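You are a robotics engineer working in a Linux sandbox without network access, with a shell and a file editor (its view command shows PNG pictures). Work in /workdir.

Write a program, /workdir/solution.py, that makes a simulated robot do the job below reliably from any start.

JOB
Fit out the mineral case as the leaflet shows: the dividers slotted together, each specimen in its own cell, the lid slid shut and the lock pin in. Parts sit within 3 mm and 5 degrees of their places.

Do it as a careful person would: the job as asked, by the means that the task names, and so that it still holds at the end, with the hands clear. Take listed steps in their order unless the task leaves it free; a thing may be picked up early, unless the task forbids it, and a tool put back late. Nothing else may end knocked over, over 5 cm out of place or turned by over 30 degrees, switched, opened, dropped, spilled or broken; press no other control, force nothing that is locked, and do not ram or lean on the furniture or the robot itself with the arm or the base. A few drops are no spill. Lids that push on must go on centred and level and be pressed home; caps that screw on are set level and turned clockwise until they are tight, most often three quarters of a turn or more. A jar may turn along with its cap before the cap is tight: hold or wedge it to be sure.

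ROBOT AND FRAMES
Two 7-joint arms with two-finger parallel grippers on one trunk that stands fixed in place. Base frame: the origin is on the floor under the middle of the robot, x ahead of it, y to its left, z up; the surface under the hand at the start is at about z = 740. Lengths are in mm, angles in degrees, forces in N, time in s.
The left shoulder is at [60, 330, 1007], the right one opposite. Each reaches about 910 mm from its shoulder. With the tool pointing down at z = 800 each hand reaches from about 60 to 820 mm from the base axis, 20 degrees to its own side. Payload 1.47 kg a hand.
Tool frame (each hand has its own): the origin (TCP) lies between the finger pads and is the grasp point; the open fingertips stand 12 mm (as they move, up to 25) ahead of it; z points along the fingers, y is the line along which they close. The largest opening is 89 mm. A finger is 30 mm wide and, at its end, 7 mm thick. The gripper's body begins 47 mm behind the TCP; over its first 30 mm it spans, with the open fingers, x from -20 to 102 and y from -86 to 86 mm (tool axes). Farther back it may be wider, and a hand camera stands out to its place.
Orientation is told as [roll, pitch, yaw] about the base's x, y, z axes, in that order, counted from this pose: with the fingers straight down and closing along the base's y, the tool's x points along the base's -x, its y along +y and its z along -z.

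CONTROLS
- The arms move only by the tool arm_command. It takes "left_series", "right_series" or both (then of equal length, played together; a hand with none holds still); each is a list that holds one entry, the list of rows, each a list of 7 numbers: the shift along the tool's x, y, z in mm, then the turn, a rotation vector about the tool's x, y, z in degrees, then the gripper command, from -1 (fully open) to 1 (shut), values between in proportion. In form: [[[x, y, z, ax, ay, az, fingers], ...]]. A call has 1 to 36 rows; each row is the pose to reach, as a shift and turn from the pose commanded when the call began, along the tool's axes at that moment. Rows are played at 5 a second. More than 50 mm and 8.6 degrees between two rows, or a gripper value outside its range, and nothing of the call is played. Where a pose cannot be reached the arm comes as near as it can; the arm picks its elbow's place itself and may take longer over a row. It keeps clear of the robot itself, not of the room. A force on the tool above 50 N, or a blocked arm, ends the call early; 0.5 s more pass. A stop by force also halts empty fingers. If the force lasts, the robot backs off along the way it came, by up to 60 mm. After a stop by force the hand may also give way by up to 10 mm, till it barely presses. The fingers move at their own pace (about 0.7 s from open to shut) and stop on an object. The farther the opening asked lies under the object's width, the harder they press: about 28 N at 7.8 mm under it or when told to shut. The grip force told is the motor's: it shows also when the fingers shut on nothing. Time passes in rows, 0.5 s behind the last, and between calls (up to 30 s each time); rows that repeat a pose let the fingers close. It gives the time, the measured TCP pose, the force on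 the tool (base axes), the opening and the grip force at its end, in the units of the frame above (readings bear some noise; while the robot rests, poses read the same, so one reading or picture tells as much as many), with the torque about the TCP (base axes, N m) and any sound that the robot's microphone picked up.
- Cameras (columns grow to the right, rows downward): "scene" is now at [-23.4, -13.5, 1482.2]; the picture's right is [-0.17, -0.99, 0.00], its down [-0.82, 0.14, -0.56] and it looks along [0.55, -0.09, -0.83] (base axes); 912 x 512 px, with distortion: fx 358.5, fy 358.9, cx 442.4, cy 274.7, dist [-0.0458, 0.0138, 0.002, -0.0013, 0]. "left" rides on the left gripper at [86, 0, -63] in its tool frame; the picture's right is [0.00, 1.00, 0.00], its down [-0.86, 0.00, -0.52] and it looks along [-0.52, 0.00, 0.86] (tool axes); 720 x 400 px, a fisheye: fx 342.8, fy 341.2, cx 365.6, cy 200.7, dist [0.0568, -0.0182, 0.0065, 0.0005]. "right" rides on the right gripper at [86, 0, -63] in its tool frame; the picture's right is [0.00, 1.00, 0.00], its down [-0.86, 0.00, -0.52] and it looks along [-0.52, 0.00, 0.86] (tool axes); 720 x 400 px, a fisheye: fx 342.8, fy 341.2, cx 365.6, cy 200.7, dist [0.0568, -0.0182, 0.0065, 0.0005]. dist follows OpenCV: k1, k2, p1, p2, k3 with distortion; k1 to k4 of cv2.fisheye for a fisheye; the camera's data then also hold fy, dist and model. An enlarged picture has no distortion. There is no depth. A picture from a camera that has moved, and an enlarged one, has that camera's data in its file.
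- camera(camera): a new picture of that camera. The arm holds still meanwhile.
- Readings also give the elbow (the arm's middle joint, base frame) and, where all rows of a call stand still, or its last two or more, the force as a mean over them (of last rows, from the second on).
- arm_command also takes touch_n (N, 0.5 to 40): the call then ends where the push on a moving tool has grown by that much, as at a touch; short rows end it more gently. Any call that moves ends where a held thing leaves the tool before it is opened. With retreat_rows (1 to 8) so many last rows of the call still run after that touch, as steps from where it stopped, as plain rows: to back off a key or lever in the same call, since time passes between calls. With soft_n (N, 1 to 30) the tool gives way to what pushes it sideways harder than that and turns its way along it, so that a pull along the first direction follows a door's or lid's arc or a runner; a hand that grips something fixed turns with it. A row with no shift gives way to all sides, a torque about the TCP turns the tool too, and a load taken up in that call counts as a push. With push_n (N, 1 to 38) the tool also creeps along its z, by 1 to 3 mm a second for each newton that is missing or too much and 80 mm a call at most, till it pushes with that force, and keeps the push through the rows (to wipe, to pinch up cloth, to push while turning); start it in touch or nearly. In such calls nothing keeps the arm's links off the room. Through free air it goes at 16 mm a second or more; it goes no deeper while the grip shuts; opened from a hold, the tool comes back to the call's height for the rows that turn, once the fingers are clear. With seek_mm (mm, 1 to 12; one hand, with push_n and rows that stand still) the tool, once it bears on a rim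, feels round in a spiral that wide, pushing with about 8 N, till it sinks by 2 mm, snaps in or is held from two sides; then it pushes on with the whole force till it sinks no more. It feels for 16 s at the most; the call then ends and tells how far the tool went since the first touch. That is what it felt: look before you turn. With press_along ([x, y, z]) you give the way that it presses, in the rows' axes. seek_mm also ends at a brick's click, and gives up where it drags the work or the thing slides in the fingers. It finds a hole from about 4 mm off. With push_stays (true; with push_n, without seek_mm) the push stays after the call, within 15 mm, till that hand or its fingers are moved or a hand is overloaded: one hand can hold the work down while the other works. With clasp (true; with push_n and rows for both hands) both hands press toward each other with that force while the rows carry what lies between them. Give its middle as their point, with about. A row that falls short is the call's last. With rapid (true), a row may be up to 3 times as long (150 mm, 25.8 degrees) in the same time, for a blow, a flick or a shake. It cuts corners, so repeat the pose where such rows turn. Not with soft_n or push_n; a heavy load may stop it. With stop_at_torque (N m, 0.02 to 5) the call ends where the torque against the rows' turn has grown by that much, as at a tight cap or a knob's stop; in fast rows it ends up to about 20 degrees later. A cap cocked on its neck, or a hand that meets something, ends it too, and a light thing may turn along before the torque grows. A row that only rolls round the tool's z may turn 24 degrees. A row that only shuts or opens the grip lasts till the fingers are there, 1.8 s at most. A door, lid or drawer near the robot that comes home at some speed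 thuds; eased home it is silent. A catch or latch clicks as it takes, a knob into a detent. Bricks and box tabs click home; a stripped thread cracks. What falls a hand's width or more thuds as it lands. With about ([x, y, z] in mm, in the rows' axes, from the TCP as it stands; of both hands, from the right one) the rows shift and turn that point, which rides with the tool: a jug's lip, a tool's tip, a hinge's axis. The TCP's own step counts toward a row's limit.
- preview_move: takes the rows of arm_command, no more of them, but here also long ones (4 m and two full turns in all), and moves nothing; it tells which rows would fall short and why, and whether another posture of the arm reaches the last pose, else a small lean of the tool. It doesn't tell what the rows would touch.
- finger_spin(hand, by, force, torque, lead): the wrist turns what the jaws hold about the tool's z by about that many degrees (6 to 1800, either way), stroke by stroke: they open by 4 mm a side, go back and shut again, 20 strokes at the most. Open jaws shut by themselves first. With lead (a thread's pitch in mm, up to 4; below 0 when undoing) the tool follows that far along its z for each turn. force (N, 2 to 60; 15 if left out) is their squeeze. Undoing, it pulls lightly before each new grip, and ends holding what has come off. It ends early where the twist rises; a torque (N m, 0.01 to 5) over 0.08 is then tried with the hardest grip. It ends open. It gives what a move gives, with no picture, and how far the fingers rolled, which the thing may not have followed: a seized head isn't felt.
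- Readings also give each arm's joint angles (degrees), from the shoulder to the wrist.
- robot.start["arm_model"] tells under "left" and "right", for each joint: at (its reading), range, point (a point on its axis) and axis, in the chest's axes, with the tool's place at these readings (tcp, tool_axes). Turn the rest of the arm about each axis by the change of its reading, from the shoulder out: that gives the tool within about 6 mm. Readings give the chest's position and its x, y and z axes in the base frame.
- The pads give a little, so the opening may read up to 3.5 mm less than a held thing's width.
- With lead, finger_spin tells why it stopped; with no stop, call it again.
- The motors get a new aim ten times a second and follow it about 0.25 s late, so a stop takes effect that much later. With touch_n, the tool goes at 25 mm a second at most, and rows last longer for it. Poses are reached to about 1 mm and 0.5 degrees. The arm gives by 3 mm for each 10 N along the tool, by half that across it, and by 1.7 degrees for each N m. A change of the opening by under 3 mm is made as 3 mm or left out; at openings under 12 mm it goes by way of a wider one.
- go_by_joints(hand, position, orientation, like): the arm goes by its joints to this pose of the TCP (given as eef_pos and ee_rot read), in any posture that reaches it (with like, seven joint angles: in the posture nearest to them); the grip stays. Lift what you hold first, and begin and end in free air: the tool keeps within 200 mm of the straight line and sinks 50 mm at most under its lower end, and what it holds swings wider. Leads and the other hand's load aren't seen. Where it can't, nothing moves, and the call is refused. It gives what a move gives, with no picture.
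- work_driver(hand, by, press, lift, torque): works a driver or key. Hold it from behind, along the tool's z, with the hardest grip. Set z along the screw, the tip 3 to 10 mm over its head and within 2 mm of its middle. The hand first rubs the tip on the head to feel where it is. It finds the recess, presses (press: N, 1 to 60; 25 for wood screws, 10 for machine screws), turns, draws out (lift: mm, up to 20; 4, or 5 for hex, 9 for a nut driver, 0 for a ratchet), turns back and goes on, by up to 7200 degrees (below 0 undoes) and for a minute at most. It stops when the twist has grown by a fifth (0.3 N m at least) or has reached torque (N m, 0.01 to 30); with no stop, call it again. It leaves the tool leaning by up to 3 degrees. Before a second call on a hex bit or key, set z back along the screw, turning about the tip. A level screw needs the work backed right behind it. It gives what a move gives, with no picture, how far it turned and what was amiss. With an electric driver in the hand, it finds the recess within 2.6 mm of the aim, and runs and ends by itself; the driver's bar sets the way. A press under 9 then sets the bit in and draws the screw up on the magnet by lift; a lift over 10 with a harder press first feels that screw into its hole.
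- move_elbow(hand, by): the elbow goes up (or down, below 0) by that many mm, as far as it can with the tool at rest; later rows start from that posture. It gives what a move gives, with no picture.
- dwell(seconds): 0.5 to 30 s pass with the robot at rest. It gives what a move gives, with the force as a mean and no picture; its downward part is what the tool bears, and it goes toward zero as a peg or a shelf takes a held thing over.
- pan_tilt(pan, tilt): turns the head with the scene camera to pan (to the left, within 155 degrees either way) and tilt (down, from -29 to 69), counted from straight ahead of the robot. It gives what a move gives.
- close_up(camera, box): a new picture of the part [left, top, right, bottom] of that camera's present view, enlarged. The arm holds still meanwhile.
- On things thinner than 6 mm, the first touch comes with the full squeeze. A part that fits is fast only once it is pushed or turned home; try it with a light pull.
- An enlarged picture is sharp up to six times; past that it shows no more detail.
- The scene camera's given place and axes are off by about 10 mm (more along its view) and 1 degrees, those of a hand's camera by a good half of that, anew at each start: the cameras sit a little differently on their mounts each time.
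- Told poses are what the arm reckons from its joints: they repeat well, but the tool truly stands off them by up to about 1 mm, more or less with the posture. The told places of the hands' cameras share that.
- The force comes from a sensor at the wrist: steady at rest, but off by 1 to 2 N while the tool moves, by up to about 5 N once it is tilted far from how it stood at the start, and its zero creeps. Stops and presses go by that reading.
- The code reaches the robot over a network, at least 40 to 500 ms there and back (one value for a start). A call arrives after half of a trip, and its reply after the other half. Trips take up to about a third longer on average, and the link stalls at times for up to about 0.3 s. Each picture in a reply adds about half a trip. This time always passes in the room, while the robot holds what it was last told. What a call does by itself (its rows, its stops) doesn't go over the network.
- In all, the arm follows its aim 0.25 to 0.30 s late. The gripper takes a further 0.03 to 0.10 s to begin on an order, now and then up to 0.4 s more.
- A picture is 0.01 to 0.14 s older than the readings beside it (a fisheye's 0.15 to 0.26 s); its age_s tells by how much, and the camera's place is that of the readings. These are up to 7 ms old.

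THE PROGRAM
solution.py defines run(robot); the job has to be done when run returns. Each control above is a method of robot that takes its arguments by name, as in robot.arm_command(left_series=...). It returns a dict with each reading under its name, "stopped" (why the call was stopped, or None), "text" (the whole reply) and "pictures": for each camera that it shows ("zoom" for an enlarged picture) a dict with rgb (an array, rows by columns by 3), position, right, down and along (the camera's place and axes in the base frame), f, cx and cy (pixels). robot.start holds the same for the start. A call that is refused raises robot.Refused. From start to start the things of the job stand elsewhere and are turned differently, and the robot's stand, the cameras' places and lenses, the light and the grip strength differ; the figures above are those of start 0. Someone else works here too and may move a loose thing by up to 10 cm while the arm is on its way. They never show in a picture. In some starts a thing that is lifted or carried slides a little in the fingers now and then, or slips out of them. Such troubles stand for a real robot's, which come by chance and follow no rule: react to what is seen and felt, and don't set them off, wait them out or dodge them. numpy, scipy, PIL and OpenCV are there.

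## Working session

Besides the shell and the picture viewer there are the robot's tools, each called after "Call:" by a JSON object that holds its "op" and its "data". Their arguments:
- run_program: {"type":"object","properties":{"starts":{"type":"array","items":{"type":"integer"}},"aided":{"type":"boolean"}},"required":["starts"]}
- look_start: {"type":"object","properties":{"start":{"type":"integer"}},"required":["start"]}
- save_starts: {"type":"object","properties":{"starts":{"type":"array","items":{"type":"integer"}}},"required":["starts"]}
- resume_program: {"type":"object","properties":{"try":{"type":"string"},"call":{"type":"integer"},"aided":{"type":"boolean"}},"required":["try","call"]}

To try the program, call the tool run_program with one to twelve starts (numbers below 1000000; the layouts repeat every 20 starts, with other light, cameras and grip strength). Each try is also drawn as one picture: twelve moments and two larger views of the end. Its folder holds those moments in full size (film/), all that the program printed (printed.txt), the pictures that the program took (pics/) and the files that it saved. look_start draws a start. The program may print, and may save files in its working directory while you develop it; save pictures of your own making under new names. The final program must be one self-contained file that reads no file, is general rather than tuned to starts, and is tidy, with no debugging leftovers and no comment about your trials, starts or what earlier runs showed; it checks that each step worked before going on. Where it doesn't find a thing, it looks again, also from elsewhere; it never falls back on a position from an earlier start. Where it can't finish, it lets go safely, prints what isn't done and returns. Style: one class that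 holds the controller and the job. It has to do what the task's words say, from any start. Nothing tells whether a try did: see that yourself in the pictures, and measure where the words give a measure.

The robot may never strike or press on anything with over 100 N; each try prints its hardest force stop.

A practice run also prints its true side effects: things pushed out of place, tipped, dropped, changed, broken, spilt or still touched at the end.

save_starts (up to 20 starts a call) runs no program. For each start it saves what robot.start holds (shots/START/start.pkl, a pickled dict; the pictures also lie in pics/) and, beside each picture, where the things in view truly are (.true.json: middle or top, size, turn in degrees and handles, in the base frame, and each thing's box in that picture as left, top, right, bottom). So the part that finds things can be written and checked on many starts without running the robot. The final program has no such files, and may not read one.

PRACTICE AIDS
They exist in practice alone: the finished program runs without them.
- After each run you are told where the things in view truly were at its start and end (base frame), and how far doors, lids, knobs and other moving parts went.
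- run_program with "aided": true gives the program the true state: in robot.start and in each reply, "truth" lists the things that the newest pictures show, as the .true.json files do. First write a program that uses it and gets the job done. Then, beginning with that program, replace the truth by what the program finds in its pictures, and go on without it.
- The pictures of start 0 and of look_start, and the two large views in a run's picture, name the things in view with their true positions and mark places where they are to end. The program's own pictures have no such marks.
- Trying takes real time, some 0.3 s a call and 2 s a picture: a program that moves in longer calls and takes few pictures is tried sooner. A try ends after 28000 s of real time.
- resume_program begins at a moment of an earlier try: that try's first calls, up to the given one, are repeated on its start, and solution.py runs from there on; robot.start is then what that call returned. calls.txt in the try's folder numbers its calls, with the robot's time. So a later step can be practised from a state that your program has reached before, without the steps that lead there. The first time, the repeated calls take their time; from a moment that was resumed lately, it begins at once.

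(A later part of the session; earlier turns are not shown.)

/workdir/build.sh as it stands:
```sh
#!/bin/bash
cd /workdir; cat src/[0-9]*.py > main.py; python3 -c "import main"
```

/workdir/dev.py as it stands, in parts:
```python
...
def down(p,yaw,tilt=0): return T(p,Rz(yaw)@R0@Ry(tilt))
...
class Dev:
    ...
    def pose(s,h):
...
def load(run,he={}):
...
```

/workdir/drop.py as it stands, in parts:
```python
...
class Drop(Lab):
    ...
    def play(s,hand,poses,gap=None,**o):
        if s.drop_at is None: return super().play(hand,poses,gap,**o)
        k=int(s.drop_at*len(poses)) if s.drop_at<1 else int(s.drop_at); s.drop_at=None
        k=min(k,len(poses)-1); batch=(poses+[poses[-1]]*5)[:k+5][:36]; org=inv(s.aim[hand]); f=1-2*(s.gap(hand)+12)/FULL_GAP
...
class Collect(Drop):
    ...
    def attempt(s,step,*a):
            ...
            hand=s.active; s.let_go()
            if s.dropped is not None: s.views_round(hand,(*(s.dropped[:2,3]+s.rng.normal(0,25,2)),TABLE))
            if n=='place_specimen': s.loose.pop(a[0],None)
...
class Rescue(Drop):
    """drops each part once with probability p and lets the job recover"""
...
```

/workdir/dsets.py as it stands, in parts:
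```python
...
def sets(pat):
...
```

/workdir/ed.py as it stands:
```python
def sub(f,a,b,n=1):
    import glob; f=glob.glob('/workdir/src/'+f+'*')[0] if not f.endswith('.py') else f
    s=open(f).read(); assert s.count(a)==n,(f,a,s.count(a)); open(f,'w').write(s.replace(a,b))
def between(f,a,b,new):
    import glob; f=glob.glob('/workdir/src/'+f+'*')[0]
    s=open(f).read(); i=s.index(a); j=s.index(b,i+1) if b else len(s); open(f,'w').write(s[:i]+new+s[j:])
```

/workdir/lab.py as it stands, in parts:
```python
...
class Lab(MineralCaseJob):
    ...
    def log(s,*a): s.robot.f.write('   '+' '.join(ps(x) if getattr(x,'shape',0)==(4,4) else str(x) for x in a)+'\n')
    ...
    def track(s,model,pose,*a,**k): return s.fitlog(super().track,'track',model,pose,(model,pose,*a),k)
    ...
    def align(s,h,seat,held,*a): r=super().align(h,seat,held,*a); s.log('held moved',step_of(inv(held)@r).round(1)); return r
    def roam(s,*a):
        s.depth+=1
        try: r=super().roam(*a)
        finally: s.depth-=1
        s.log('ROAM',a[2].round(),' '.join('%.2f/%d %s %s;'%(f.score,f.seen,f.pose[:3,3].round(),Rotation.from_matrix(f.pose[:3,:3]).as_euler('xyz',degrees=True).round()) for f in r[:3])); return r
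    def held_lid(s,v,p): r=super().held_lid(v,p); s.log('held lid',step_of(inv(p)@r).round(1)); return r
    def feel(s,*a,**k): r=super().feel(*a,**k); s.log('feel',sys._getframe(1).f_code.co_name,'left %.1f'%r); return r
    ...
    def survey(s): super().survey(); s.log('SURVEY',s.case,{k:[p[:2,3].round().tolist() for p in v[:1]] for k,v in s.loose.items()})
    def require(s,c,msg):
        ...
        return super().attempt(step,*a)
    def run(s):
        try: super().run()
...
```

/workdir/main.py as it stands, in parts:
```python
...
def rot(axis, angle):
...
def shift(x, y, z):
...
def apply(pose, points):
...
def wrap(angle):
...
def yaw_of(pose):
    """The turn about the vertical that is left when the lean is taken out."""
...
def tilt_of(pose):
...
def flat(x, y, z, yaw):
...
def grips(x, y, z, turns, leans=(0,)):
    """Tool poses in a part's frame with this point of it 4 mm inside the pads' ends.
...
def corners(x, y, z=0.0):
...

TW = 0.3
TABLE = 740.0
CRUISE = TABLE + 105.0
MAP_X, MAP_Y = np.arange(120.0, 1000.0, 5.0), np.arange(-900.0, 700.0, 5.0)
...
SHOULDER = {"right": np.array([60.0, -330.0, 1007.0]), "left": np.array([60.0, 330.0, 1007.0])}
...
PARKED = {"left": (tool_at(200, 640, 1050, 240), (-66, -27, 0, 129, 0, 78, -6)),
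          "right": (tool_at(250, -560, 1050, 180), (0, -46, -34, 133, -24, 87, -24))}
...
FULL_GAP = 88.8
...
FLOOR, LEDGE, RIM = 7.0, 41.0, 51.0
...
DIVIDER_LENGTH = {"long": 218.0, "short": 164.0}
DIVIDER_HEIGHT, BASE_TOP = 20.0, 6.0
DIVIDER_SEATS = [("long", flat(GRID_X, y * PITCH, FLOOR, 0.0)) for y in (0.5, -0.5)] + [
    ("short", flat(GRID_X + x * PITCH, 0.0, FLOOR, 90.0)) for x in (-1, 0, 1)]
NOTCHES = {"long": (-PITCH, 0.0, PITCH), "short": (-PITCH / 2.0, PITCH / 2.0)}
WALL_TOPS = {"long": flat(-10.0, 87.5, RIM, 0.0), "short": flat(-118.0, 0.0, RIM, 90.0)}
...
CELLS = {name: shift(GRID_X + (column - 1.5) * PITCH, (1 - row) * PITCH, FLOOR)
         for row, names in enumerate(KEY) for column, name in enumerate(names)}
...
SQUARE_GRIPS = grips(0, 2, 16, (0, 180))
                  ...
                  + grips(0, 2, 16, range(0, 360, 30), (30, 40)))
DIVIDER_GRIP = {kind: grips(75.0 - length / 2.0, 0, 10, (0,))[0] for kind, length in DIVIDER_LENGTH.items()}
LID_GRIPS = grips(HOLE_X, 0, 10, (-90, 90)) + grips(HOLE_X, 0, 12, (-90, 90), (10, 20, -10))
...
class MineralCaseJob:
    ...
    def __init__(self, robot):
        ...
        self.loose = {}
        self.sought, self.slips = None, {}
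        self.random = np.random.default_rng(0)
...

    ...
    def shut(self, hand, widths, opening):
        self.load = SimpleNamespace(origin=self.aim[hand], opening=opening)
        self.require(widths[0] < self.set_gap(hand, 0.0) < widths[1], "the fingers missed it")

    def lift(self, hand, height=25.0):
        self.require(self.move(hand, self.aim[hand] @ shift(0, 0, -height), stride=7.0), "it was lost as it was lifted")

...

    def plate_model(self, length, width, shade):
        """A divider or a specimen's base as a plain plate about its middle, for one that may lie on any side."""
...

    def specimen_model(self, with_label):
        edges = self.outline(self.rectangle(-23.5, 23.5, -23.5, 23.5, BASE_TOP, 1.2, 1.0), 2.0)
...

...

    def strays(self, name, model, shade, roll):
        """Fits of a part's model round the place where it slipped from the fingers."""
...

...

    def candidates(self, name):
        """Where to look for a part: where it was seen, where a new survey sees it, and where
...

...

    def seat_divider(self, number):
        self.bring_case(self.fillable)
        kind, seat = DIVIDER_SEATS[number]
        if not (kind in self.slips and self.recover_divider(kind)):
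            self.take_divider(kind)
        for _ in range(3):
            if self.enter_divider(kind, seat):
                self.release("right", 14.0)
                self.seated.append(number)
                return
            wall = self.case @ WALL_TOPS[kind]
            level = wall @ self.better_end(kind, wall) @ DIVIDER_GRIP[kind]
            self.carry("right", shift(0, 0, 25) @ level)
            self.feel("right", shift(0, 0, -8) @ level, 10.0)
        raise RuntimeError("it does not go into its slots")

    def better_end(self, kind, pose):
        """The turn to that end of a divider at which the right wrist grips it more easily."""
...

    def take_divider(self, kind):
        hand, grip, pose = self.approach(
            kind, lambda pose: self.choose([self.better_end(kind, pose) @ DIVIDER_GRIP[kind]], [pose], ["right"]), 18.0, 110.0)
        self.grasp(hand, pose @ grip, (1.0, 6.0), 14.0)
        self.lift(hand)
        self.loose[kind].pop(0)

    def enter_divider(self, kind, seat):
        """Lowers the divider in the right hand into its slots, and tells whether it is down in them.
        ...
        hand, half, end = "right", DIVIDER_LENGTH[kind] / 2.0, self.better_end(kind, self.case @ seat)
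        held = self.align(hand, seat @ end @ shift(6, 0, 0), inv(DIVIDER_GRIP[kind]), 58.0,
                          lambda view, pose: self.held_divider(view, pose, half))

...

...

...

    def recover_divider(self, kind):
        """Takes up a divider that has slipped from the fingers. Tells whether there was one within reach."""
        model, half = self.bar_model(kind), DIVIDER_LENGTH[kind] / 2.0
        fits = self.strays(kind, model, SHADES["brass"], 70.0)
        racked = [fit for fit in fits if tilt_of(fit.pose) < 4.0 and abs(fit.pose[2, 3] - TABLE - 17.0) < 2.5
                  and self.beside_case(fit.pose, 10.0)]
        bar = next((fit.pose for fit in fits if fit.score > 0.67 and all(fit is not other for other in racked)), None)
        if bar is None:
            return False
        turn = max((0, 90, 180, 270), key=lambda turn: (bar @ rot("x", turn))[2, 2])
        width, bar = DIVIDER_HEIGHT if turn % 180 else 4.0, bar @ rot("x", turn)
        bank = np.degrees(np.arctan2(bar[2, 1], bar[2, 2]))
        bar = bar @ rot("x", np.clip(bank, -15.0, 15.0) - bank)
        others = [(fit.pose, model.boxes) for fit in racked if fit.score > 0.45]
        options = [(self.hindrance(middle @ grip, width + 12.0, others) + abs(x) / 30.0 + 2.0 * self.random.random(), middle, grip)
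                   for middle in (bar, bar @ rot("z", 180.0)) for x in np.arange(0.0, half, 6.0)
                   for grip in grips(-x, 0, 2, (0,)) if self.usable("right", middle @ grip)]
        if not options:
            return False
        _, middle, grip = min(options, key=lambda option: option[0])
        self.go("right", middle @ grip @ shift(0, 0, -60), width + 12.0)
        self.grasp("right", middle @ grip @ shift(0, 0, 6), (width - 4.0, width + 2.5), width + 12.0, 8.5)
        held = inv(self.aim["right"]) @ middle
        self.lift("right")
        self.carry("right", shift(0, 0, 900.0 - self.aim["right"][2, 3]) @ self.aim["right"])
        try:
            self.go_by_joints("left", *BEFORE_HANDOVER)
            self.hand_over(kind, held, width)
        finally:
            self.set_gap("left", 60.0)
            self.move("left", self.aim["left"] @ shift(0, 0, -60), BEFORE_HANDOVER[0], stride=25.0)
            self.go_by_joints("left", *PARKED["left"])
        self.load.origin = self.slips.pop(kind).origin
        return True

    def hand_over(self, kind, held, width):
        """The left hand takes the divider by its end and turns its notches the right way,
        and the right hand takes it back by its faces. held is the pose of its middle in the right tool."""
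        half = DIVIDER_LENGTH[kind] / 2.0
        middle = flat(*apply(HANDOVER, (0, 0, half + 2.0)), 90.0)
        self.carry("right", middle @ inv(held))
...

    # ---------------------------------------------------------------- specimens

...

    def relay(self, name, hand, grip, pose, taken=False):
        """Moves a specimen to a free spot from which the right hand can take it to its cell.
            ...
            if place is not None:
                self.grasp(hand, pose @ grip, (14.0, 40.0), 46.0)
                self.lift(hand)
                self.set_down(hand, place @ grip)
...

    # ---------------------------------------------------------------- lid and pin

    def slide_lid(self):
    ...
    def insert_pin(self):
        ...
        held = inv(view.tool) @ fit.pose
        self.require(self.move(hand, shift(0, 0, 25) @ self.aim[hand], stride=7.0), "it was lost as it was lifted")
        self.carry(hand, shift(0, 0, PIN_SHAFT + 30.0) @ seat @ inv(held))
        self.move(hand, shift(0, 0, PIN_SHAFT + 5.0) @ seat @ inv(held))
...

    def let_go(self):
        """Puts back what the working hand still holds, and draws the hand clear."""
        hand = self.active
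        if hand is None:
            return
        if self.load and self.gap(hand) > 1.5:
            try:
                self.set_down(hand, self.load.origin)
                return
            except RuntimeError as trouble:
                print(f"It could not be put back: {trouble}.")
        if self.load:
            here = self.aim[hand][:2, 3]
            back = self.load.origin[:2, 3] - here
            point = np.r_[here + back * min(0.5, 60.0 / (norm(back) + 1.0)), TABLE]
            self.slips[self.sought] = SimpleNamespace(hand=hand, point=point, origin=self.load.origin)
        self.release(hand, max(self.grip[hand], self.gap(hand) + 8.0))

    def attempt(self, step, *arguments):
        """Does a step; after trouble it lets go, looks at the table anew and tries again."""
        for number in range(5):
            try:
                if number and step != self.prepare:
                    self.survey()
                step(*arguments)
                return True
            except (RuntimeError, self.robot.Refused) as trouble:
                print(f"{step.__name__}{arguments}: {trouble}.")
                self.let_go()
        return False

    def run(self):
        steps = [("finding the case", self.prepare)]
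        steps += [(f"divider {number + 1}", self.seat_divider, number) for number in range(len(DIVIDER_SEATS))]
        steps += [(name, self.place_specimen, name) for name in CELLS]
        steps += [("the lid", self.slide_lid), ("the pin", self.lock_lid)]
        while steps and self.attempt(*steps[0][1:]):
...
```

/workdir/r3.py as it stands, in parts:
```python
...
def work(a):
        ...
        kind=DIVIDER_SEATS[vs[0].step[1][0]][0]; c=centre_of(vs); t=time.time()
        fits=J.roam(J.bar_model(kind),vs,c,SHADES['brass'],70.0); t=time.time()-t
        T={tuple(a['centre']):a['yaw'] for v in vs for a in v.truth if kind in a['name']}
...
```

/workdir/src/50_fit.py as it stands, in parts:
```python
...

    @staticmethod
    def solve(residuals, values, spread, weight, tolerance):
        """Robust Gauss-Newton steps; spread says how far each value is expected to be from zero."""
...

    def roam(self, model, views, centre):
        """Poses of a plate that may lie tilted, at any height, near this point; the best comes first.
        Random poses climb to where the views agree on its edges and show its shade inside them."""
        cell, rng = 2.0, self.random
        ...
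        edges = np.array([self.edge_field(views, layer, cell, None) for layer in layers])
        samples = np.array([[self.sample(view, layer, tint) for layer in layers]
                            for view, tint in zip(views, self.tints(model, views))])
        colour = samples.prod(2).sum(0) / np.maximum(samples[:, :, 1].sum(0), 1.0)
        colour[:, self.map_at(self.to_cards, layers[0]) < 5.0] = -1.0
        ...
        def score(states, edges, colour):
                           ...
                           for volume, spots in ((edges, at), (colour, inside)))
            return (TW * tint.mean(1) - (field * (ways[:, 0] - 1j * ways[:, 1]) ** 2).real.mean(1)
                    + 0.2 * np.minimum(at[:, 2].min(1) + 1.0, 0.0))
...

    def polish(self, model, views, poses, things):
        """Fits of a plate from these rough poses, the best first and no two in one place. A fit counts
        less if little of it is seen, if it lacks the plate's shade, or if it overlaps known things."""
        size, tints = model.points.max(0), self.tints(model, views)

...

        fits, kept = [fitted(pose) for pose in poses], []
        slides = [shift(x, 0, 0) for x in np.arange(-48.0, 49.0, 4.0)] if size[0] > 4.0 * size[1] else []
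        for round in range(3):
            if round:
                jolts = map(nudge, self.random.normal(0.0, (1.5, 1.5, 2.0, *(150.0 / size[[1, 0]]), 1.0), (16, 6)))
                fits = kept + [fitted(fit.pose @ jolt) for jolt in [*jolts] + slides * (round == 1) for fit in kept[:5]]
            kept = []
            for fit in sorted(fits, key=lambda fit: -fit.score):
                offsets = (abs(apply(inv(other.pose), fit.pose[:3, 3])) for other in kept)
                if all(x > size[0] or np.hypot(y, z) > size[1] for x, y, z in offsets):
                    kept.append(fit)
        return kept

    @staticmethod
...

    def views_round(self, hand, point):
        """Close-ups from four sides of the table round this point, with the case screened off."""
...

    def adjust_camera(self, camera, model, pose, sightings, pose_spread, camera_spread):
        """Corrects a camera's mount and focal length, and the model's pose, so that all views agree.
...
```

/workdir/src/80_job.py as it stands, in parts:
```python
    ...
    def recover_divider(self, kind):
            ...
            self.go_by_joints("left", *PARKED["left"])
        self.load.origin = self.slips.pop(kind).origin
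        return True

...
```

```bash
cd /workdir && cat > r8.py <<'E'
from dsets import *
from r3 import centre_of
from multiprocessing import Pool
main.TW=float(sys.argv[1])
def work(a):
    for r,J,vs in sets(a):
        if vs[0].step[0]!='seat_divider' or (r[:3]=='023' and vs[0].n>110): continue
        things=[(J.case,J.case_model().boxes)]
        for v in vs: v.screens=v.screens[:1]+things
        kind=DIVIDER_SEATS[vs[0].step[1][0]][0]; m=J.plate_model(DIVIDER_LENGTH[kind],20,'brass'); t=time.time()
        fits=J.polish(m,vs,J.roam(m,vs,centre_of(vs)),things)
        T={tuple(a['centre']):a['yaw'] for v in vs for a in v.truth if kind in a['name']}
        s=f'{r[2:3]+r[9:]} {vs[0].n} {kind[0]} {time.time()-t:.0f}s: '
        for f in fits[:4]:
            P=f.pose; d,a=min([(norm(P[:3,3]-c),abs(wrap(2*(y-np.degrees(np.arctan2(P[1,0],P[0,0])))))/2) for c,y in T.items()],default=(99,99))
            st=tilt_of(P)>85 and abs(P[2,3]-757)<2.5
            s+=('T' if d<5 and a<4 else 'n' if d<25 and a<5 else 'x')+('s' if st else ' ')+'%.0f t%-2.0f d%-3.1f  '%(100*f.score,tilt_of(P),min(d,9.9))
        print(s,flush=True)
if __name__=='__main__':
    Pool(2).map(work,['025_start8','026_start2','025_start5']+['023_start%d'%k for k in(1,3,5,8,12,19)],1)
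E
timeout 570 python3 r8.py 0.6 | sort
```

```text
312 72 l 25s: T 64 t84 d0.7  x 50 t85 d9.9  T 46 t62 d4.1  x 44 t55 d9.9  
312 95 l 22s: T 73 t89 d1.0  x 47 t85 d9.9  x 47 t85 d9.9  n 47 t39 d9.9  
35 72 l 23s: T 66 t13 d1.8  x 50 t8  d9.9  x 49 t75 d9.9  x 46 t24 d9.9  
55 151 l 23s: xs64 t85 d9.9  T 63 t89 d0.7  x 57 t85 d9.9  n 46 t64 d9.9  
55 219 s 22s: T 81 t12 d2.1  x 57 t65 d9.9  x 44 t70 d9.9  x 41 t49 d9.9  
55 83 l 23s: T 68 t89 d1.1  T 62 t85 d1.2  x 44 t23 d9.9  x 42 t63 d9.9  
58 151 l 22s: T 70 t90 d1.4  x 59 t52 d9.9  x 55 t84 d9.9  x 54 t77 d9.9  
58 203 l 23s: T 67 t88 d0.8  x 59 t52 d9.9  x 57 t83 d9.9  x 56 t88 d9.9  
58 271 s 22s: T 62 t89 d1.3  Ts54 t89 d2.2  x 52 t1  d9.9  x 44 t60 d9.9  
58 313 s 23s: x 70 t75 d9.9  T 69 t7  d2.0  x 58 t76 d9.9  Ts55 t90 d2.3  
58 83 l 21s: T 79 t90 d0.7  x 60 t17 d9.9  x 56 t72 d9.9  x 45 t85 d9.9  
62 112 l 24s: T 63 t12 d2.8  Ts52 t88 d2.0  xs47 t86 d9.9  x 45 t83 d9.9  
62 142 l 25s: T 63 t13 d3.2  Ts49 t88 d2.5  x 47 t26 d9.9  xs45 t86 d9.9  
62 172 l 24s: T 61 t12 d3.0  Ts54 t88 d2.3  x 46 t83 d9.9  xs44 t89 d9.9  
62 82 l 24s: T 59 t12 d2.9  x 42 t81 d9.9  x 42 t42 d9.9  x 42 t83 d9.9  multiprocessing.pool.RemoteTraceback: 
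"""
Traceback (most recent call last):
  File "/workdir/r8.py", line 6, in work
    for r,J,vs in sets(a):
                  ~~~~^^^
  File "/workdir/dsets.py", line 8, in sets
    elif cur: at(J,cur[0]); cards(J,r,cur[0]); yield r,J,cur; cur=[]
                            ~~~~~^^^^^^^^^^^^
  File "/workdir/dsets.py", line 11, in cards
    f=sorted(glob.glob(f'/workdir/runs/{r}/state*.pkl'),key=lambda f:int(f.split('state')[-1][:-4]))[1]; J.to_cards=pickle.load(open(f,'rb'))['to_cards']
      ~~~~~~~~~~~~~~~~~~~~~~~~~~~~~~~~~~~~~~~~~~~~~~~~~~~~~~~~~~~~~~~~~~~~~~~~~~~~~~~~~~~~~~~~~~~~~~^^^
IndexError: list index out of range
"""

The above exception was the direct cause of the following exception:

Traceback (most recent call last):
  File "/workdir/r8.py", line 20, in <module>
    Pool(2).map(work,['025_start8','026_start2','025_start5']+['023_start%d'%k for k in(1,3,5,8,12,19)],1)
    ~~~~~~~~~~~^^^^^^^^^^^^^^^^^^^^^^^^^^^^^^^^^^^^^^^^^^^^^^^^^^^^^^^^^^^^^^^^^^^^^^^^^^^^^^^^^^^^^^^^^^^
IndexError: list index out of range
```

```bash
cd /workdir && python3 - <<'E'
from ed import *
between('40','    def plate_model(','    def specimen_model(','''    def bar_model(self, kind):
        """A divider as a plain flat bar about its middle, for one that may lie on any side."""
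        half = np.array([DIVIDER_LENGTH[kind], DIVIDER_HEIGHT, 4.0]) / 2.0
        edges = [(half * np.roll((-1, a, b), axis), half * np.roll((1, a, b), axis), spacing)
                 for axis, spacing in enumerate((5.0, 1.5, 1.5)) for a in (-1, 1) for b in (-1, 1)]
        return self.edge_model(edges, [np.c_[-half, half].ravel()])

    def plate_model(self):
        """A specimen's base about its middle, for one that may lie on any side."""
        edges = self.outline(self.rectangle(-23.5, 23.5, -23.5, 23.5, 2.0, 1.8, 1.0), -2.0)
        return self.edge_model(edges, [], SHADES["white"], symmetry=180.0)

''')
sub('50','def roam(self, model, views, centre):','def roam(self, model, views, tints, centre):')
sub('50','''        samples = np.array([[self.sample(view, layer, tint) for layer in layers]
                            for view, tint in zip(views, self.tints(model, views))])
''','''        samples = np.array([[self.sample(view, layer, tint) for layer in layers] for view, tint in zip(views, tints)])
''')
sub('50','TW * tint','0.45 * tint')
sub('00','TW = 0.3\n','')
between('50','    @staticmethod\n    def tints','    def polish','')
sub('50','def polish(self, model, views, poses, things):','def polish(self, model, views, tints, poses, things):')
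sub('50','size, tints = model.points.max(0), self.tints(model, views)','size = model.points.max(0)')
sub('50','''Poses of a plate that may lie tilted, at any height, near this point; the best comes first.
        Random poses climb to where the views agree on its edges and show its shade inside them."""''','''Rough poses of a plate that may lie tilted, at any height, near this point. Random poses climb to
        where the views agree on its edges, and their tints, pictures from 0 to 1, show its colour inside them."""''')
sub('50',"if it lacks the plate's shade","if it lacks the plate's colour")
sub('50','''        for round in range(3):
            if round:
                jolts = map(nudge, self.random.normal(0.0, (1.5, 1.5, 2.0, *(150.0 / size[[1, 0]]), 1.0), (16, 6)))
                fits = kept + [fitted(fit.pose @ jolt) for jolt in [*jolts] + slides * (round == 1) for fit in kept[:5]]
            kept = []
            for fit in sorted(fits, key=lambda fit: -fit.score):
                offsets = (abs(apply(inv(other.pose), fit.pose[:3, 3])) for other in kept)
                if all(x > size[0] or np.hypot(y, z) > size[1] for x, y, z in offsets):
                    kept.append(fit)
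        return kept
''','''        for more in (slides, []):
            jolts = map(nudge, self.random.normal(0.0, (1.5, 1.5, 2.0, *(150.0 / size[[1, 0]]), 1.0), (16, 6)))
            fits = apart(fits + [fitted(fit.pose @ jolt) for jolt in [*jolts, *more] for fit in fits[:5]])
        return fits
''')
sub('50','''        fits, kept = [fitted(pose) for pose in poses], []
''','''        def apart(fits):
            kept = []
            for fit in sorted(fits, key=lambda fit: -fit.score):
                offsets = (abs(apply(inv(other.pose), fit.pose[:3, 3])) for other in kept)
                if all(x > size[0] or np.hypot(y, z) > size[1] for x, y, z in offsets):
                    kept.append(fit)
            return kept

        fits = apart(map(fitted, poses))
''')
between('50','    def views_round','    def adjust_camera','')
between('60','    def strays(','    def candidates','''    # ---------------------------------------------------------------- finding a part that has slipped

    def obstacles(self):
        """The case and the specimens on the table, each as a pose with boxes."""
        return [(self.case, self.case_model().boxes + [(-120, 120, -90, 90, 0, FLOOR + 1.0)])] + [
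            (poses[0], [(-25, 25, -25, 25, 0, BASE_TOP), (-15, 15, -15, 15, 0, 30)])
            for name, poses in self.loose.items() if name in CELLS and poses]

    def covered(self, points, things):
        """Which points lie in or under one of these things."""
        return np.any([self.hidden(apply(inv(at), points), apply(inv(at), (0, 0, 1e6)), boxes, -0.5)
                       for at, boxes in things], 0)

    def hindrance(self, pose, gap, things):
        """How many points of the hand, at this pose and opening, have one of the things in their way down."""
        tip, half = self.fingertip(gap), gap / 2.0
        side = np.vstack([corners(np.arange(-15, 16, 5), half + np.array(out), tip - up)
                          for out, up in (((0, 3, 6), 0), ((9, 12), 8), ((0, 12), 25), ((25,), 48), ((45,), 58))])
        points = apply(pose, np.vstack([side, side * (1, -1, 1), corners(np.arange(-20, 106, 25), (-30, 0, 30), -47)]))
        return (self.covered(points, things) | (points[:, 2] < TABLE - 1.0)).sum()

    def views_round(self, slip):
        """Close-ups from four sides of where a part slipped, with what stood there before screened off."""
        views, circle = [], [apply(flat(*slip.point, turn), (160, 0, 0)) for turn in range(0, 360, 30)]
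        for turn in (135, 45, -45, -135):
            if (pose := self.viewpoint(slip.hand, slip.point, 190.0, turn, back=50.0)) is not None:
                self.go(slip.hand, pose, FULL_GAP)
                views.append(self.look(slip.hand, circle, 0.0))
                views[-1].screens += slip.things
        return views

    def strays(self, model, views, shade, slip):
        """The fits of a plate that may be the part that slipped, the best first."""
        if len(views) < 2:
            return []
        shades = [shade(view.tone) - np.median(shade(view.tone)) for view in views]
        tints = [np.clip(2.0 * image / np.percentile(image, 99.0), 0.0, 1.0) for image in shades]
        return self.polish(model, views, tints, self.roam(model, views, tints, slip.point), slip.things)

    # ---------------------------------------------------------------- going to a part

''')
E
./build.sh
python3 - <<'E'
s=open('dsets.py').read()
s=s.replace("key=lambda f:int(f.split('state')[-1][:-4]))[1]; J.to_cards=pickle.load(open(f,'rb'))['to_cards']","key=lambda f:int(f.split('state')[-1][:-4]))[1:]; J.to_cards=pickle.load(open(f[0],'rb'))['to_cards'] if f else np.full((len(MAP_Y),len(MAP_X)),99.)"); open('dsets.py','w').write(s)
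s=open('r8.py').read().replace("main.TW=float(sys.argv[1])\n","").replace("J.plate_model(DIVIDER_LENGTH[kind],20,'brass')","J.bar_model(kind)").replace("J.polish(m,vs,J.roam(m,vs,centre_of(vs)),things)","J.strays(m,vs,SHADES['brass'],SimpleNamespace(point=centre_of(vs),things=things))").replace("things=[(J.case,J.case_model().boxes)]","things=J.obstacles()"); open('r8.py','w').write(s)
E
timeout 575 python3 r8.py | sort
```

```text
31 72 l 51s: Ts84 t90 d0.5  Ts79 t90 d1.0  x 68 t58 d9.9  xs63 t90 d9.9  
31 95 l 46s: T 88 t0  d0.4  Ts69 t90 d0.4  x 67 t57 d9.9  xs64 t90 d9.9  
312 72 l 49s: Ts84 t89 d0.7  T 75 t90 d0.9  xs64 t90 d9.9  xs64 t89 d9.9  
312 95 l 46s: T 86 t88 d0.5  T 80 t90 d1.1  x 65 t85 d9.9  x 54 t55 d9.9  
319 72 l 48s: Ts78 t90 d0.7  T 76 t88 d0.4  x 63 t74 d9.9  x 58 t71 d9.9  
319 95 l 50s: T 79 t88 d1.1  T 68 t15 d0.9  xs62 t90 d9.9  xs62 t88 d9.9  
33 72 l 48s: T 78 t8  d1.2  xs72 t90 d9.9  xs70 t90 d9.9  xs67 t89 d9.9  
33 95 l 49s: T 88 t13 d0.7  xs72 t90 d9.9  xs69 t90 d9.9  x 50 t84 d9.9  
35 72 l 43s: Ts75 t90 d0.8  T 72 t17 d1.0  x 64 t45 d9.9  x 49 t46 d9.9  
38 104 s 49s: Ts82 t89 d0.3  x 81 t19 d9.9  Ts80 t90 d0.8  T 79 t73 d2.6  
38 81 l 46s: T 82 t18 d0.4  x 60 t47 d9.9  x 58 t17 d9.9  x 50 t49 d9.9  
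55 151 l 44s: T 84 t90 d0.6  xs81 t90 d9.9  x 50 t7  d9.9  x 47 t16 d9.9  
55 219 s 39s: T 86 t12 d1.1  x 56 t81 d9.9  x 49 t50 d9.9  x 49 t88 d9.9  
55 83 l 44s: Ts83 t90 d0.6  T 80 t90 d0.5  xs73 t89 d9.9  x 53 t48 d9.9  
58 151 l 43s: T 86 t90 d0.3  x 65 t86 d9.9  n 52 t26 d9.9  n 45 t51 d9.9  
58 203 l 41s: T 68 t90 d1.8  x 64 t87 d9.9  n 48 t51 d9.9  x 40 t50 d9.9  
58 271 s 41s: Ts68 t89 d1.1  Ts66 t90 d1.3  T 65 t88 d0.8  x 55 t73 d9.9  
58 313 s 43s: T 79 t0  d0.6  Ts77 t90 d1.2  x 76 t80 d9.9  Ts74 t89 d0.8  
58 83 l 40s: T 87 t88 d0.9  x 59 t38 d9.9  x 56 t59 d9.9  x 55 t80 d9.9  
62 112 l 46s: ns64 t90 d9.9  T 64 t0  d1.3  xs63 t90 d9.9  xs62 t89 d9.9  
62 142 l 45s: Ts76 t90 d0.7  T 62 t1  d1.5  xs60 t90 d9.9  xs60 t90 d9.9  
62 172 l 48s: T 66 t0  d1.4  xs65 t90 d9.9  xs63 t90 d9.9  xs62 t89 d9.9  
62 82 l 43s: Ts74 t90 d0.5  T 63 t1  d1.4  xs61 t90 d9.9  xs59 t90 d9.9  
```

```bash
cd /workdir && python3 - <<'E'
from ed import *
# hands
sub('25','''self.move(hand, self.aim[hand] @ shift(0, 0, -height), stride=7.0), "it was lost as it was lifted")''','''self.move(hand, shift(0, 0, height) @ self.aim[hand], stride=7.0), "it was lost as it was lifted")''')
sub('80','''        self.require(self.move(hand, shift(0, 0, 25) @ self.aim[hand], stride=7.0), "it was lost as it was lifted")
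''','''        self.lift(hand)
''')
sub('10','self.sought, self.slips = None, {}','self.sought, self.slips = None, []')
sub('60','''    def views_round(self, slip):
        """Close-ups from four sides of where a part slipped, with what stood there before screened off."""''','''    def views_round(self, slip):
        """Close-ups from four sides of where a part slipped, with the obstacles screened off."""''')
sub('60','screens += slip.things','screens += self.obstacles()')
sub('60','''    def strays(self, model, views, shade, slip):
        """The fits of a plate that may be the part that slipped, the best first."""''','''    def strays(self, model, views, shade, point):
        """The fits of a plate that may be the part that slipped near this point, the best first."""''')
sub('60','''        return self.polish(model, views, tints, self.roam(model, views, tints, slip.point), slip.things)
''','''        fits = self.polish(model, views, tints, self.roam(model, views, tints, point), self.obstacles())
        return [fit for fit in fits if fit.score > 0.55 and self.clear_of_cards(apply(fit.pose, model.points), 5.0)]

    def mineral_side(self, views, plate):
        """A specimen's pose, with its x uphill, from that of its base. The base's underside is plain."""
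        plate = plate @ rot("x", 180.0 * (plate[2, 2] < 0.0))
        view = max(views, key=lambda view: apply(inv(plate), self.eye(view)[:3, 3])[2])
        tone, shown = self.sample(view, self.lattice(plate, *[np.arange(-19.0, 20.0)] * 2, 2.0), view.tone.mean(-1))
        plain = shown.mean() > 0.3 and np.percentile(abs(tone[shown] / np.median(tone[shown]) - 1.0), 85) < 0.06
        pose = plate @ rot("x", 180.0 * plain) @ shift(0, 0, -4)
        return max((pose @ rot("z", turn) for turn in (0, 90, 180, 270)), key=lambda pose: pose[2, 0])
''')
sub('00','''DIVIDER_GRIP = {''','''# Grips on a specimen that has slipped, each with its opening and the angle at which it sets the specimen down.
# One that has fallen over is taken by its base's edges and stood up so far that it drops back onto its base.
STRAY_GRIPS = [(grip, opening, 0) for opening in (46.0, 38.0) for grip in grips(0, 0, 16, (0, 90, 180, 270), (0, 20, -20, 40))] + [
    (grips(5, 0, 4, (turn,), (side * lean,))[0], 58.0, lean - most)
    for turn, side, most in ((0, 1, 50), (180, -1, 30)) for lean in (70, 80, 90, 100)]
DIVIDER_GRIP = {''')
between('80','    def seat_divider','    def better_end','''    def seat_divider(self, number):
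        self.bring_case(self.fillable)
        kind, seat = DIVIDER_SEATS[number]
        held = self.recover_divider(kind)
        held = self.take_divider(kind) if held is None else held
        for _ in range(3):
            if self.enter_divider(kind, seat, held):
                self.release("right", 14.0)
                self.seated.append(number)
                return
            wall = self.case @ WALL_TOPS[kind]
            level = wall @ self.better_end(kind, wall) @ inv(held)
            self.carry("right", shift(0, 0, 25) @ level)
            self.feel("right", shift(0, 0, -8) @ level, 10.0)
        raise RuntimeError("it does not go into its slots")

''')
sub('80','''    def take_divider(self, kind):
''','''    def take_divider(self, kind):
        """Lifts a divider from the rack and returns its pose in the tool's frame."""
''')
sub('80','''        self.grasp(hand, pose @ grip, (1.0, 6.0), 14.0)
        self.lift(hand)
        self.loose[kind].pop(0)
''','''        self.grasp(hand, pose @ grip, (1.0, 6.0), 14.0, 7.0)
        held = inv(self.aim[hand]) @ pose
        self.lift(hand)
        self.loose[kind].pop(0)
        return held
''')
sub('80','def enter_divider(self, kind, seat):','def enter_divider(self, kind, seat, held):')
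sub('80','inv(DIVIDER_GRIP[kind]), 58.0,\n                          lambda','held, 58.0, lambda')
between('80','    def recover_divider','    # ---------------------------------------------------------------- specimens','''    def recover_divider(self, kind):
        """Takes up a divider that has slipped from the fingers and returns its pose in the tool's frame.
        Returns None if there is none, or if one from the rack had better be taken first to make room."""
        slip = next((slip for slip in reversed(self.slips) if slip.name == kind), None)
        if slip is None:
            return None
        self.sought, slip.looks, model, racked, fallen = kind, slip.looks + 1, self.bar_model(kind), [], []
        for fit in self.strays(model, self.views_round(slip), SHADES["brass"], slip.point):
            stands = tilt_of(fit.pose) > 86.0 and abs(fit.pose[2, 3] - TABLE - 17.0) < 2.5 and self.beside_case(fit.pose, 10.0)
            (racked if stands else fallen).append(fit.pose)
        if not fallen or any(abs(apply(inv(pose), slip.origin[:3, 3])[2]) < 3.0 for pose in racked):
            return None
        turn = max((0, 90, 180, 270), key=lambda turn: (fallen[0] @ rot("x", turn))[2, 2])
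        width, bar = 4.0 if turn % 180 else DIVIDER_HEIGHT, fallen[0] @ rot("x", turn)
        bank = np.degrees(np.arctan2(bar[2, 1], bar[2, 2]))
        bar = bar @ rot("x", np.clip(bank, -15.0, 15.0) - bank)
        things = self.obstacles() + [(pose, model.boxes) for pose in racked]
        options = [(self.hindrance(middle @ grip, width + room, things), abs(x) / 30.0 - room / 5.0, middle, grip, width + room)
                   for middle in (bar, bar @ rot("z", 180.0)) for x in np.arange(0.0, DIVIDER_LENGTH[kind] / 2.0, 6.0)
                   for grip in grips(-x, 0, 2, (0,)) if self.usable("right", middle @ grip) for room in (12.0, 6.0)]
        self.require(options, "it has fallen out of reach")
        hindered, _, middle, grip, opening = min(options, key=lambda option: sum(option[:2]) + self.random.random())
        if hindered and slip.looks % 2 and DIVIDER_SEATS[min(len(self.seated) + 1, 4)][0] == kind and len(self.seated) < 4:
            return None
        self.go("right", middle @ grip @ shift(0, 0, -60), opening)
        self.grasp("right", middle @ grip @ shift(0, 0, 6), (width - 4.0, width + 2.5), opening, 8.5)
        held = inv(self.aim["right"]) @ middle
        self.slips = [other for other in self.slips if other is not slip]
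        self.lift("right")
        self.carry("right", shift(0, 0, 900.0 - self.aim["right"][2, 3]) @ self.aim["right"])
        try:
            self.go_by_joints("left", *BEFORE_HANDOVER)
            self.hand_over(kind, held, width)
        finally:
            self.set_gap("left", 60.0)
            self.move("left", self.aim["left"] @ shift(0, 0, -60), BEFORE_HANDOVER[0], stride=25.0)
            self.go_by_joints("left", *PARKED["left"])
        self.load.origin = slip.origin
        return inv(DIVIDER_GRIP[kind])

    def hand_over(self, kind, held, width):
        """The left hand takes the divider by its end and turns its notches the right way,
        and the right hand takes it back by its faces. held is the pose of its middle in the right tool."""
        half = DIVIDER_LENGTH[kind] / 2.0
        middle = flat(*apply(HANDOVER, (0, 0, half + 2.0)), 90.0)
        self.carry("right", middle @ inv(held))
        start = HANDOVER @ rot("z", 0.0 if width > 4.0 else -90.0)
        self.move("left", start @ shift(0, 0, -60), gap=60.0)
        self.grasp("left", start, (1.0, 6.5), 60.0)
        self.set_gap("right", width + 12.0)
        self.move("right", shift(0, 0, 50) @ self.aim["right"], stride=12.0)
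        self.move("right", middle @ DIVIDER_GRIP[kind] @ shift(0, 0, -90), gap=60.0)
        self.require(self.move("left", HANDOVER) and self.gap("left") > 1.5, "it was lost between the hands")
        model = self.bar_model(kind)
        view = self.look("right", apply(middle, model.points), 30.0)
        fit = max((self.track(model, middle @ shift(x, y, 0), [view], (10, 10, 0.5, 0, 0, 5))
                   for x in (0, -4, 4) for y in (0, -4, 4, -8, 8)), key=lambda fit: fit.score)
        self.require(fit.score > 0.5, "it is not seen in the left hand")
        notched = 0.0
        for x in NOTCHES[kind]:
            tone, shown = self.sample(view, self.lattice(fit.pose, (x - 8.0, x, x + 8.0), (-6.0, 6.0), 2.0), view.tone)
            notched += shown.all() * np.diff(norm(tone[:, 1] - tone[:, ::2].mean(1), axis=1))[0]
        bar = fit.pose @ rot("x", -90.0 if (notched > 0.0) == (kind == "long") else 90.0)
        turned = HANDOVER @ rot("z", np.copysign(90.0, bar[0, 2]))
        self.require(self.move("left", turned) and self.gap("left") > 1.5, "it was lost between the hands")
        goal = turned @ inv(HANDOVER) @ bar @ shift(0, 0, -DIVIDER_HEIGHT / 2.0) @ DIVIDER_GRIP[kind]
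        self.move("right", goal @ shift(0, 0, -50), gap=18.0)
        self.grasp("right", goal, (1.0, 6.0), 14.0)

''')
sub('80','''        if hindered and slip.looks % 2 and DIVIDER_SEATS[min(len(self.seated) + 1, 4)][0] == kind and len(self.seated) < 4:
''','''        if hindered and slip.looks % 2 and kind in (later for later, _ in DIVIDER_SEATS[len(self.seated) + 1:]):
''')
sub('80','def relay(self, name, hand, grip, pose, taken=False):','def relay(self, name, hand, grip, pose, taken=False, opening=46.0):')
sub('80','''                self.grasp(hand, pose @ grip, (14.0, 40.0), 46.0)
''','''                self.grasp(hand, pose @ grip, (14.0, opening - 2.0), opening)
''')
sub('80','''    # ---------------------------------------------------------------- lid and pin
''','''    def recover_specimen(self, slip):
        """Stands a specimen that has slipped on a free spot, unless it has landed upright with room round it."""
        self.sought, self.loose[slip.name] = slip.name, []
        views, things = self.views_round(slip), self.obstacles()
        fits = self.strays(self.plate_model(), views, SHADES["white"], slip.point)
        if not fits:
            return
        pose = self.mineral_side(views, fits[0].pose)
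        if pose[2, 2] > 0.99 and pose[2, 3] < TABLE + 3.5:
            pose = self.label_to_front(views, flat(*pose[:2, 3], TABLE, yaw_of(pose)), 6.0)
            self.loose[slip.name] = [pose]
        if not self.loose[slip.name] or self.hindrance(pose @ SQUARE_GRIPS[0], 46.0, things):
            options = [(self.hindrance(pose @ grip, opening, things) + tilt_of(pose @ grip) / 15.0 + tilt_of(grip) / 30.0
                        + tip / 8.0 - opening / 8.0 + self.random.random(), hand, grip, opening, tip)
                       for grip, opening, tip in STRAY_GRIPS for hand in SHOULDER
                       if (pose @ grip)[2, 2] < -0.58 and self.usable(hand, pose @ grip)]
            self.require(options, f"the {slip.name} has fallen where no hand can take it")
            _, hand, grip, opening, tip = min(options, key=lambda option: option[0] + (option[1] == "left"))
            hinge = shift(-23.5, 0, 2) @ rot("y", -tip) @ shift(23.5, 0, -2)
            self.go(hand, pose @ grip @ shift(0, 0, -60), opening)
            self.relay(slip.name, hand, hinge @ grip, pose @ inv(hinge), opening=opening)
        self.slips = [other for other in self.slips if other is not slip]

    # ---------------------------------------------------------------- lid and pin
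''')
between('80','    def let_go','    def run(','''    def let_go(self):
        """Puts back what the working hand still holds, or notes where it was lost, and draws the hand clear."""
        hand = self.active
        if hand is None:
            return
        if self.load and self.grip[hand] == 0.0 and self.gap(hand) > 1.5:
            try:
                self.set_down(hand, self.load.origin)
                return
            except RuntimeError as trouble:
                print(f"It could not be put back: {trouble}.")
        if self.load:
            here = self.aim[hand][:2, 3]
            back = self.load.origin[:2, 3] - here
            point = np.r_[here + back * min(0.5, 60.0 / (norm(back) + 1.0)), TABLE]
            self.slips = [slip for slip in self.slips if slip.name != self.sought or slip.name not in CELLS]
            self.slips.append(SimpleNamespace(name=self.sought, hand=hand, point=point, origin=self.load.origin, looks=0))
        self.release(hand, max(self.grip[hand], self.gap(hand) + 8.0))

    def attempt(self, step, *arguments):
        """Does a step; after trouble it lets go, looks at the table anew and tries again."""
        for number in range(7):
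            try:
                if number and step != self.prepare:
                    self.survey()
                    for slip in self.slips:
                        if slip.name in CELLS and slip.name not in self.filled:
                            self.recover_specimen(slip)
                step(*arguments)
                return True
            except (RuntimeError, self.robot.Refused) as trouble:
                print(f"{step.__name__}{arguments}: {trouble}.")
                self.let_go()
        return False

''')
s=open('lab.py').read()
s=s.replace("def roam(s,*a):","def strays(s,*a):").replace("super().roam(*a)","super().strays(*a)").replace("a[2].round(),' '","a[3].round(),' '")
s=s.replace("    def held_lid","    def mineral_side(s,*a): r=super().mineral_side(*a); s.log('SIDE',r,'up' if r[2,2]>0 else 'DOWN'); return r\n    def relay(s,n,h,g,p,*a,**k): s.log('relay',n,h,p@g,k); return super().relay(n,h,g,p,*a,**k)\n    def held_lid")
open('lab.py','w').write(s)
E
./build.sh
cat > r15.py <<'E'
from dsets import *
R=pickle.load(open('roams2.pkl','rb'))
for r,J,vs in sets('026_start[169]*'):
    if (r,vs[0].n) not in R: continue
    out=''
    for v in vs: v.screens=v.screens[:1]+J.obstacles()[:1]
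    for P,s,n in R[r,vs[0].n][:2]:
        if s<.6: continue
        plate = P @ rot("x", 180.0 * (P[2, 2] < 0.0)); view = max(vs, key=lambda view: apply(inv(plate), J.eye(view)[:3, 3])[2])
        tone, shown = J.sample(view, J.lattice(plate, *[np.arange(-19.0, 20.0)] * 2, 2.0), view.tone.mean(-1))
        out+='%.2f t%.0f shown %.2f tex %.3f cards %s; '%(s,tilt_of(P),shown.mean(),np.percentile(abs(tone[shown] / np.median(tone[shown]) - 1.0), 85) if shown.any() else -1,J.clear_of_cards(apply(P,J.plate_model().points),5.))
    print(r[9:],vs[0].n,vs[0].step[1],out)
E
python3 r15.py
```

```text
17 153 ('pyrite',) 0.70 t61 shown 1.00 tex 0.044 cards True; 
17 185 ('malachite',) 0.79 t1 shown 1.00 tex 0.261 cards True; 
17 222 ('quartz',) 0.72 t2 shown 1.00 tex 0.152 cards True; 
17 251 ('garnet',) 0.76 t46 shown 1.00 tex 0.344 cards True; 0.76 t1 shown 1.00 tex 0.320 cards True; 
17 276 ('lapis',) 0.69 t0 shown 0.97 tex 0.297 cards True; 0.65 t59 shown 1.00 tex 0.025 cards True; 
17 301 ('calcite',) 0.71 t2 shown 1.00 tex 0.468 cards True; 0.69 t4 shown 1.00 tex 0.286 cards True; 
17 330 ('obsidian',) 0.74 t0 shown 1.00 tex 0.373 cards True; 
17 353 ('sulphur',) 0.78 t1 shown 1.00 tex 0.146 cards True; 
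17 382 ('amethyst',) 0.61 t2 shown 1.00 tex 0.379 cards True; 
17 430 ('rhodonite',) 0.76 t1 shown 1.00 tex 0.134 cards True; 
17 455 ('amazonite',) 
6 223 ('garnet',) 0.76 t39 shown 1.00 tex 0.255 cards True; 
9 197 ('quartz',) 0.91 t0 shown 1.00 tex 0.151 cards True; 
9 222 ('garnet',) 0.78 t1 shown 1.00 tex 0.371 cards True; 
9 290 ('obsidian',) 0.68 t2 shown 1.00 tex 0.384 cards True; 
```

```bash
cd /workdir && python3 - <<'E'
from ed import *
sub('60','< 0.06\n','< 0.08\n')
sub('10','self.sought, self.slips = None, []','self.sought, self.slips = None, {}')
sub('25','''        self.load = SimpleNamespace(origin=self.aim[hand], opening=opening)
        self.require(widths[0] < self.set_gap(hand, 0.0) < widths[1], "the fingers missed it")
''','''        self.require(widths[0] < self.set_gap(hand, 0.0) < widths[1], "the fingers missed it")
        self.load = SimpleNamespace(origin=self.aim[hand], opening=opening)
''')
sub('80','''        slip = next((slip for slip in reversed(self.slips) if slip.name == kind), None)
        if slip is None:
            return None
        self.sought, slip.looks, model, racked, fallen = kind, slip.looks + 1, self.bar_model(kind), [], []
''','''        slip = self.slips.get(kind)
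        if slip is None or vars(slip).pop("tried", False):
            return None
        self.sought, model, racked, fallen = kind, self.bar_model(kind), [], []
''')
sub('80','''        if not fallen or any(abs(apply(inv(pose), slip.origin[:3, 3])[2]) < 3.0 for pose in racked):
            return None
''','''        if any(abs(apply(inv(pose), slip.origin[:3, 3])[2]) < 3.0 for pose in racked):
            del self.slips[kind]
        if not (fallen and kind in self.slips):
            return None
''')
sub('80','''        if hindered and slip.looks % 2 and kind in (later for later, _ in DIVIDER_SEATS[len(self.seated) + 1:]):
            return None
''','''        number = len(self.seated)
        if hindered and slip.left_for != number and kind in (later for later, _ in DIVIDER_SEATS[number + 1:]):
            slip.left_for = number
            return None
        slip.tried = True
''')
sub('80','''        self.slips = [other for other in self.slips if other is not slip]
        self.lift("right")''','''        self.lift("right")''')
sub('80','''        self.load.origin = slip.origin
''','''        self.load.origin = self.slips.pop(kind).origin
''')
sub('80','''    def recover_specimen(self, slip):
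        """Stands a specimen that has slipped on a free spot, unless it has landed upright with room round it."""
        self.sought, self.loose[slip.name] = slip.name, []
''','''    def recover_specimen(self, name):
        """Stands a specimen that has slipped on a free spot, unless it has landed upright with room round it."""
        self.sought, self.loose[name], slip = name, [], self.slips[name]
''')
sub('80','''        self.slips = [other for other in self.slips if other is not slip]
''','''        del self.slips[name]
''')
sub('80','''            self.slips = [slip for slip in self.slips if slip.name != self.sought or slip.name not in CELLS]
            self.slips.append(SimpleNamespace(name=self.sought, hand=hand, point=point, origin=self.load.origin, looks=0))
''','''            self.slips[self.sought] = SimpleNamespace(hand=hand, point=point, origin=self.load.origin, left_for=None)
''')
sub('80','''                    for slip in self.slips:
                        if slip.name in CELLS and slip.name not in self.filled:
                            self.recover_specimen(slip)
''','''                    for name in CELLS.keys() & self.slips.keys() - {*self.filled}:
                        self.recover_specimen(name)
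''')
s=open('src/80_job.py').read().replace('slip.name','name'); open('src/80_job.py','w').write(s)
sub('80','''        if not fits:
            return
        pose = self.mineral_side''','''        if not fits:
            self.loose[name] = seen
            return
        pose = self.mineral_side''')
sub('80','self.sought, self.loose[name], slip = name, [], self.slips[name]','self.sought, seen, slip = name, self.loose.pop(name, []), self.slips[name]')
sub('80','if not self.loose[name] or self.hindrance','if name not in self.loose or self.hindrance')
s=open('drop.py').read().replace("s.views_round(hand,(*(s.dropped[:2,3]+s.rng.normal(0,25,2)),TABLE))","s.views_round(s.slips[s.sought])"); open('drop.py','w').write(s)
E
./build.sh; python3 -c "import main"
cat > solution.py <<'E'
import sys; sys.path.insert(0,'/workdir')
from drop import *
def run(robot): Rescue(robot,{'seat_divider':0.8},'seat_divider',window=(0.05,0.5)).run()
E
sed -i 's/k=int(s.drop_at\*len(poses)) if s.drop_at<1 else int(s.drop_at)/k=int(s.drop_at*len(poses)) if s.drop_at<1 else int(s.drop_at)/' drop.py
```

```text
(no output)
```

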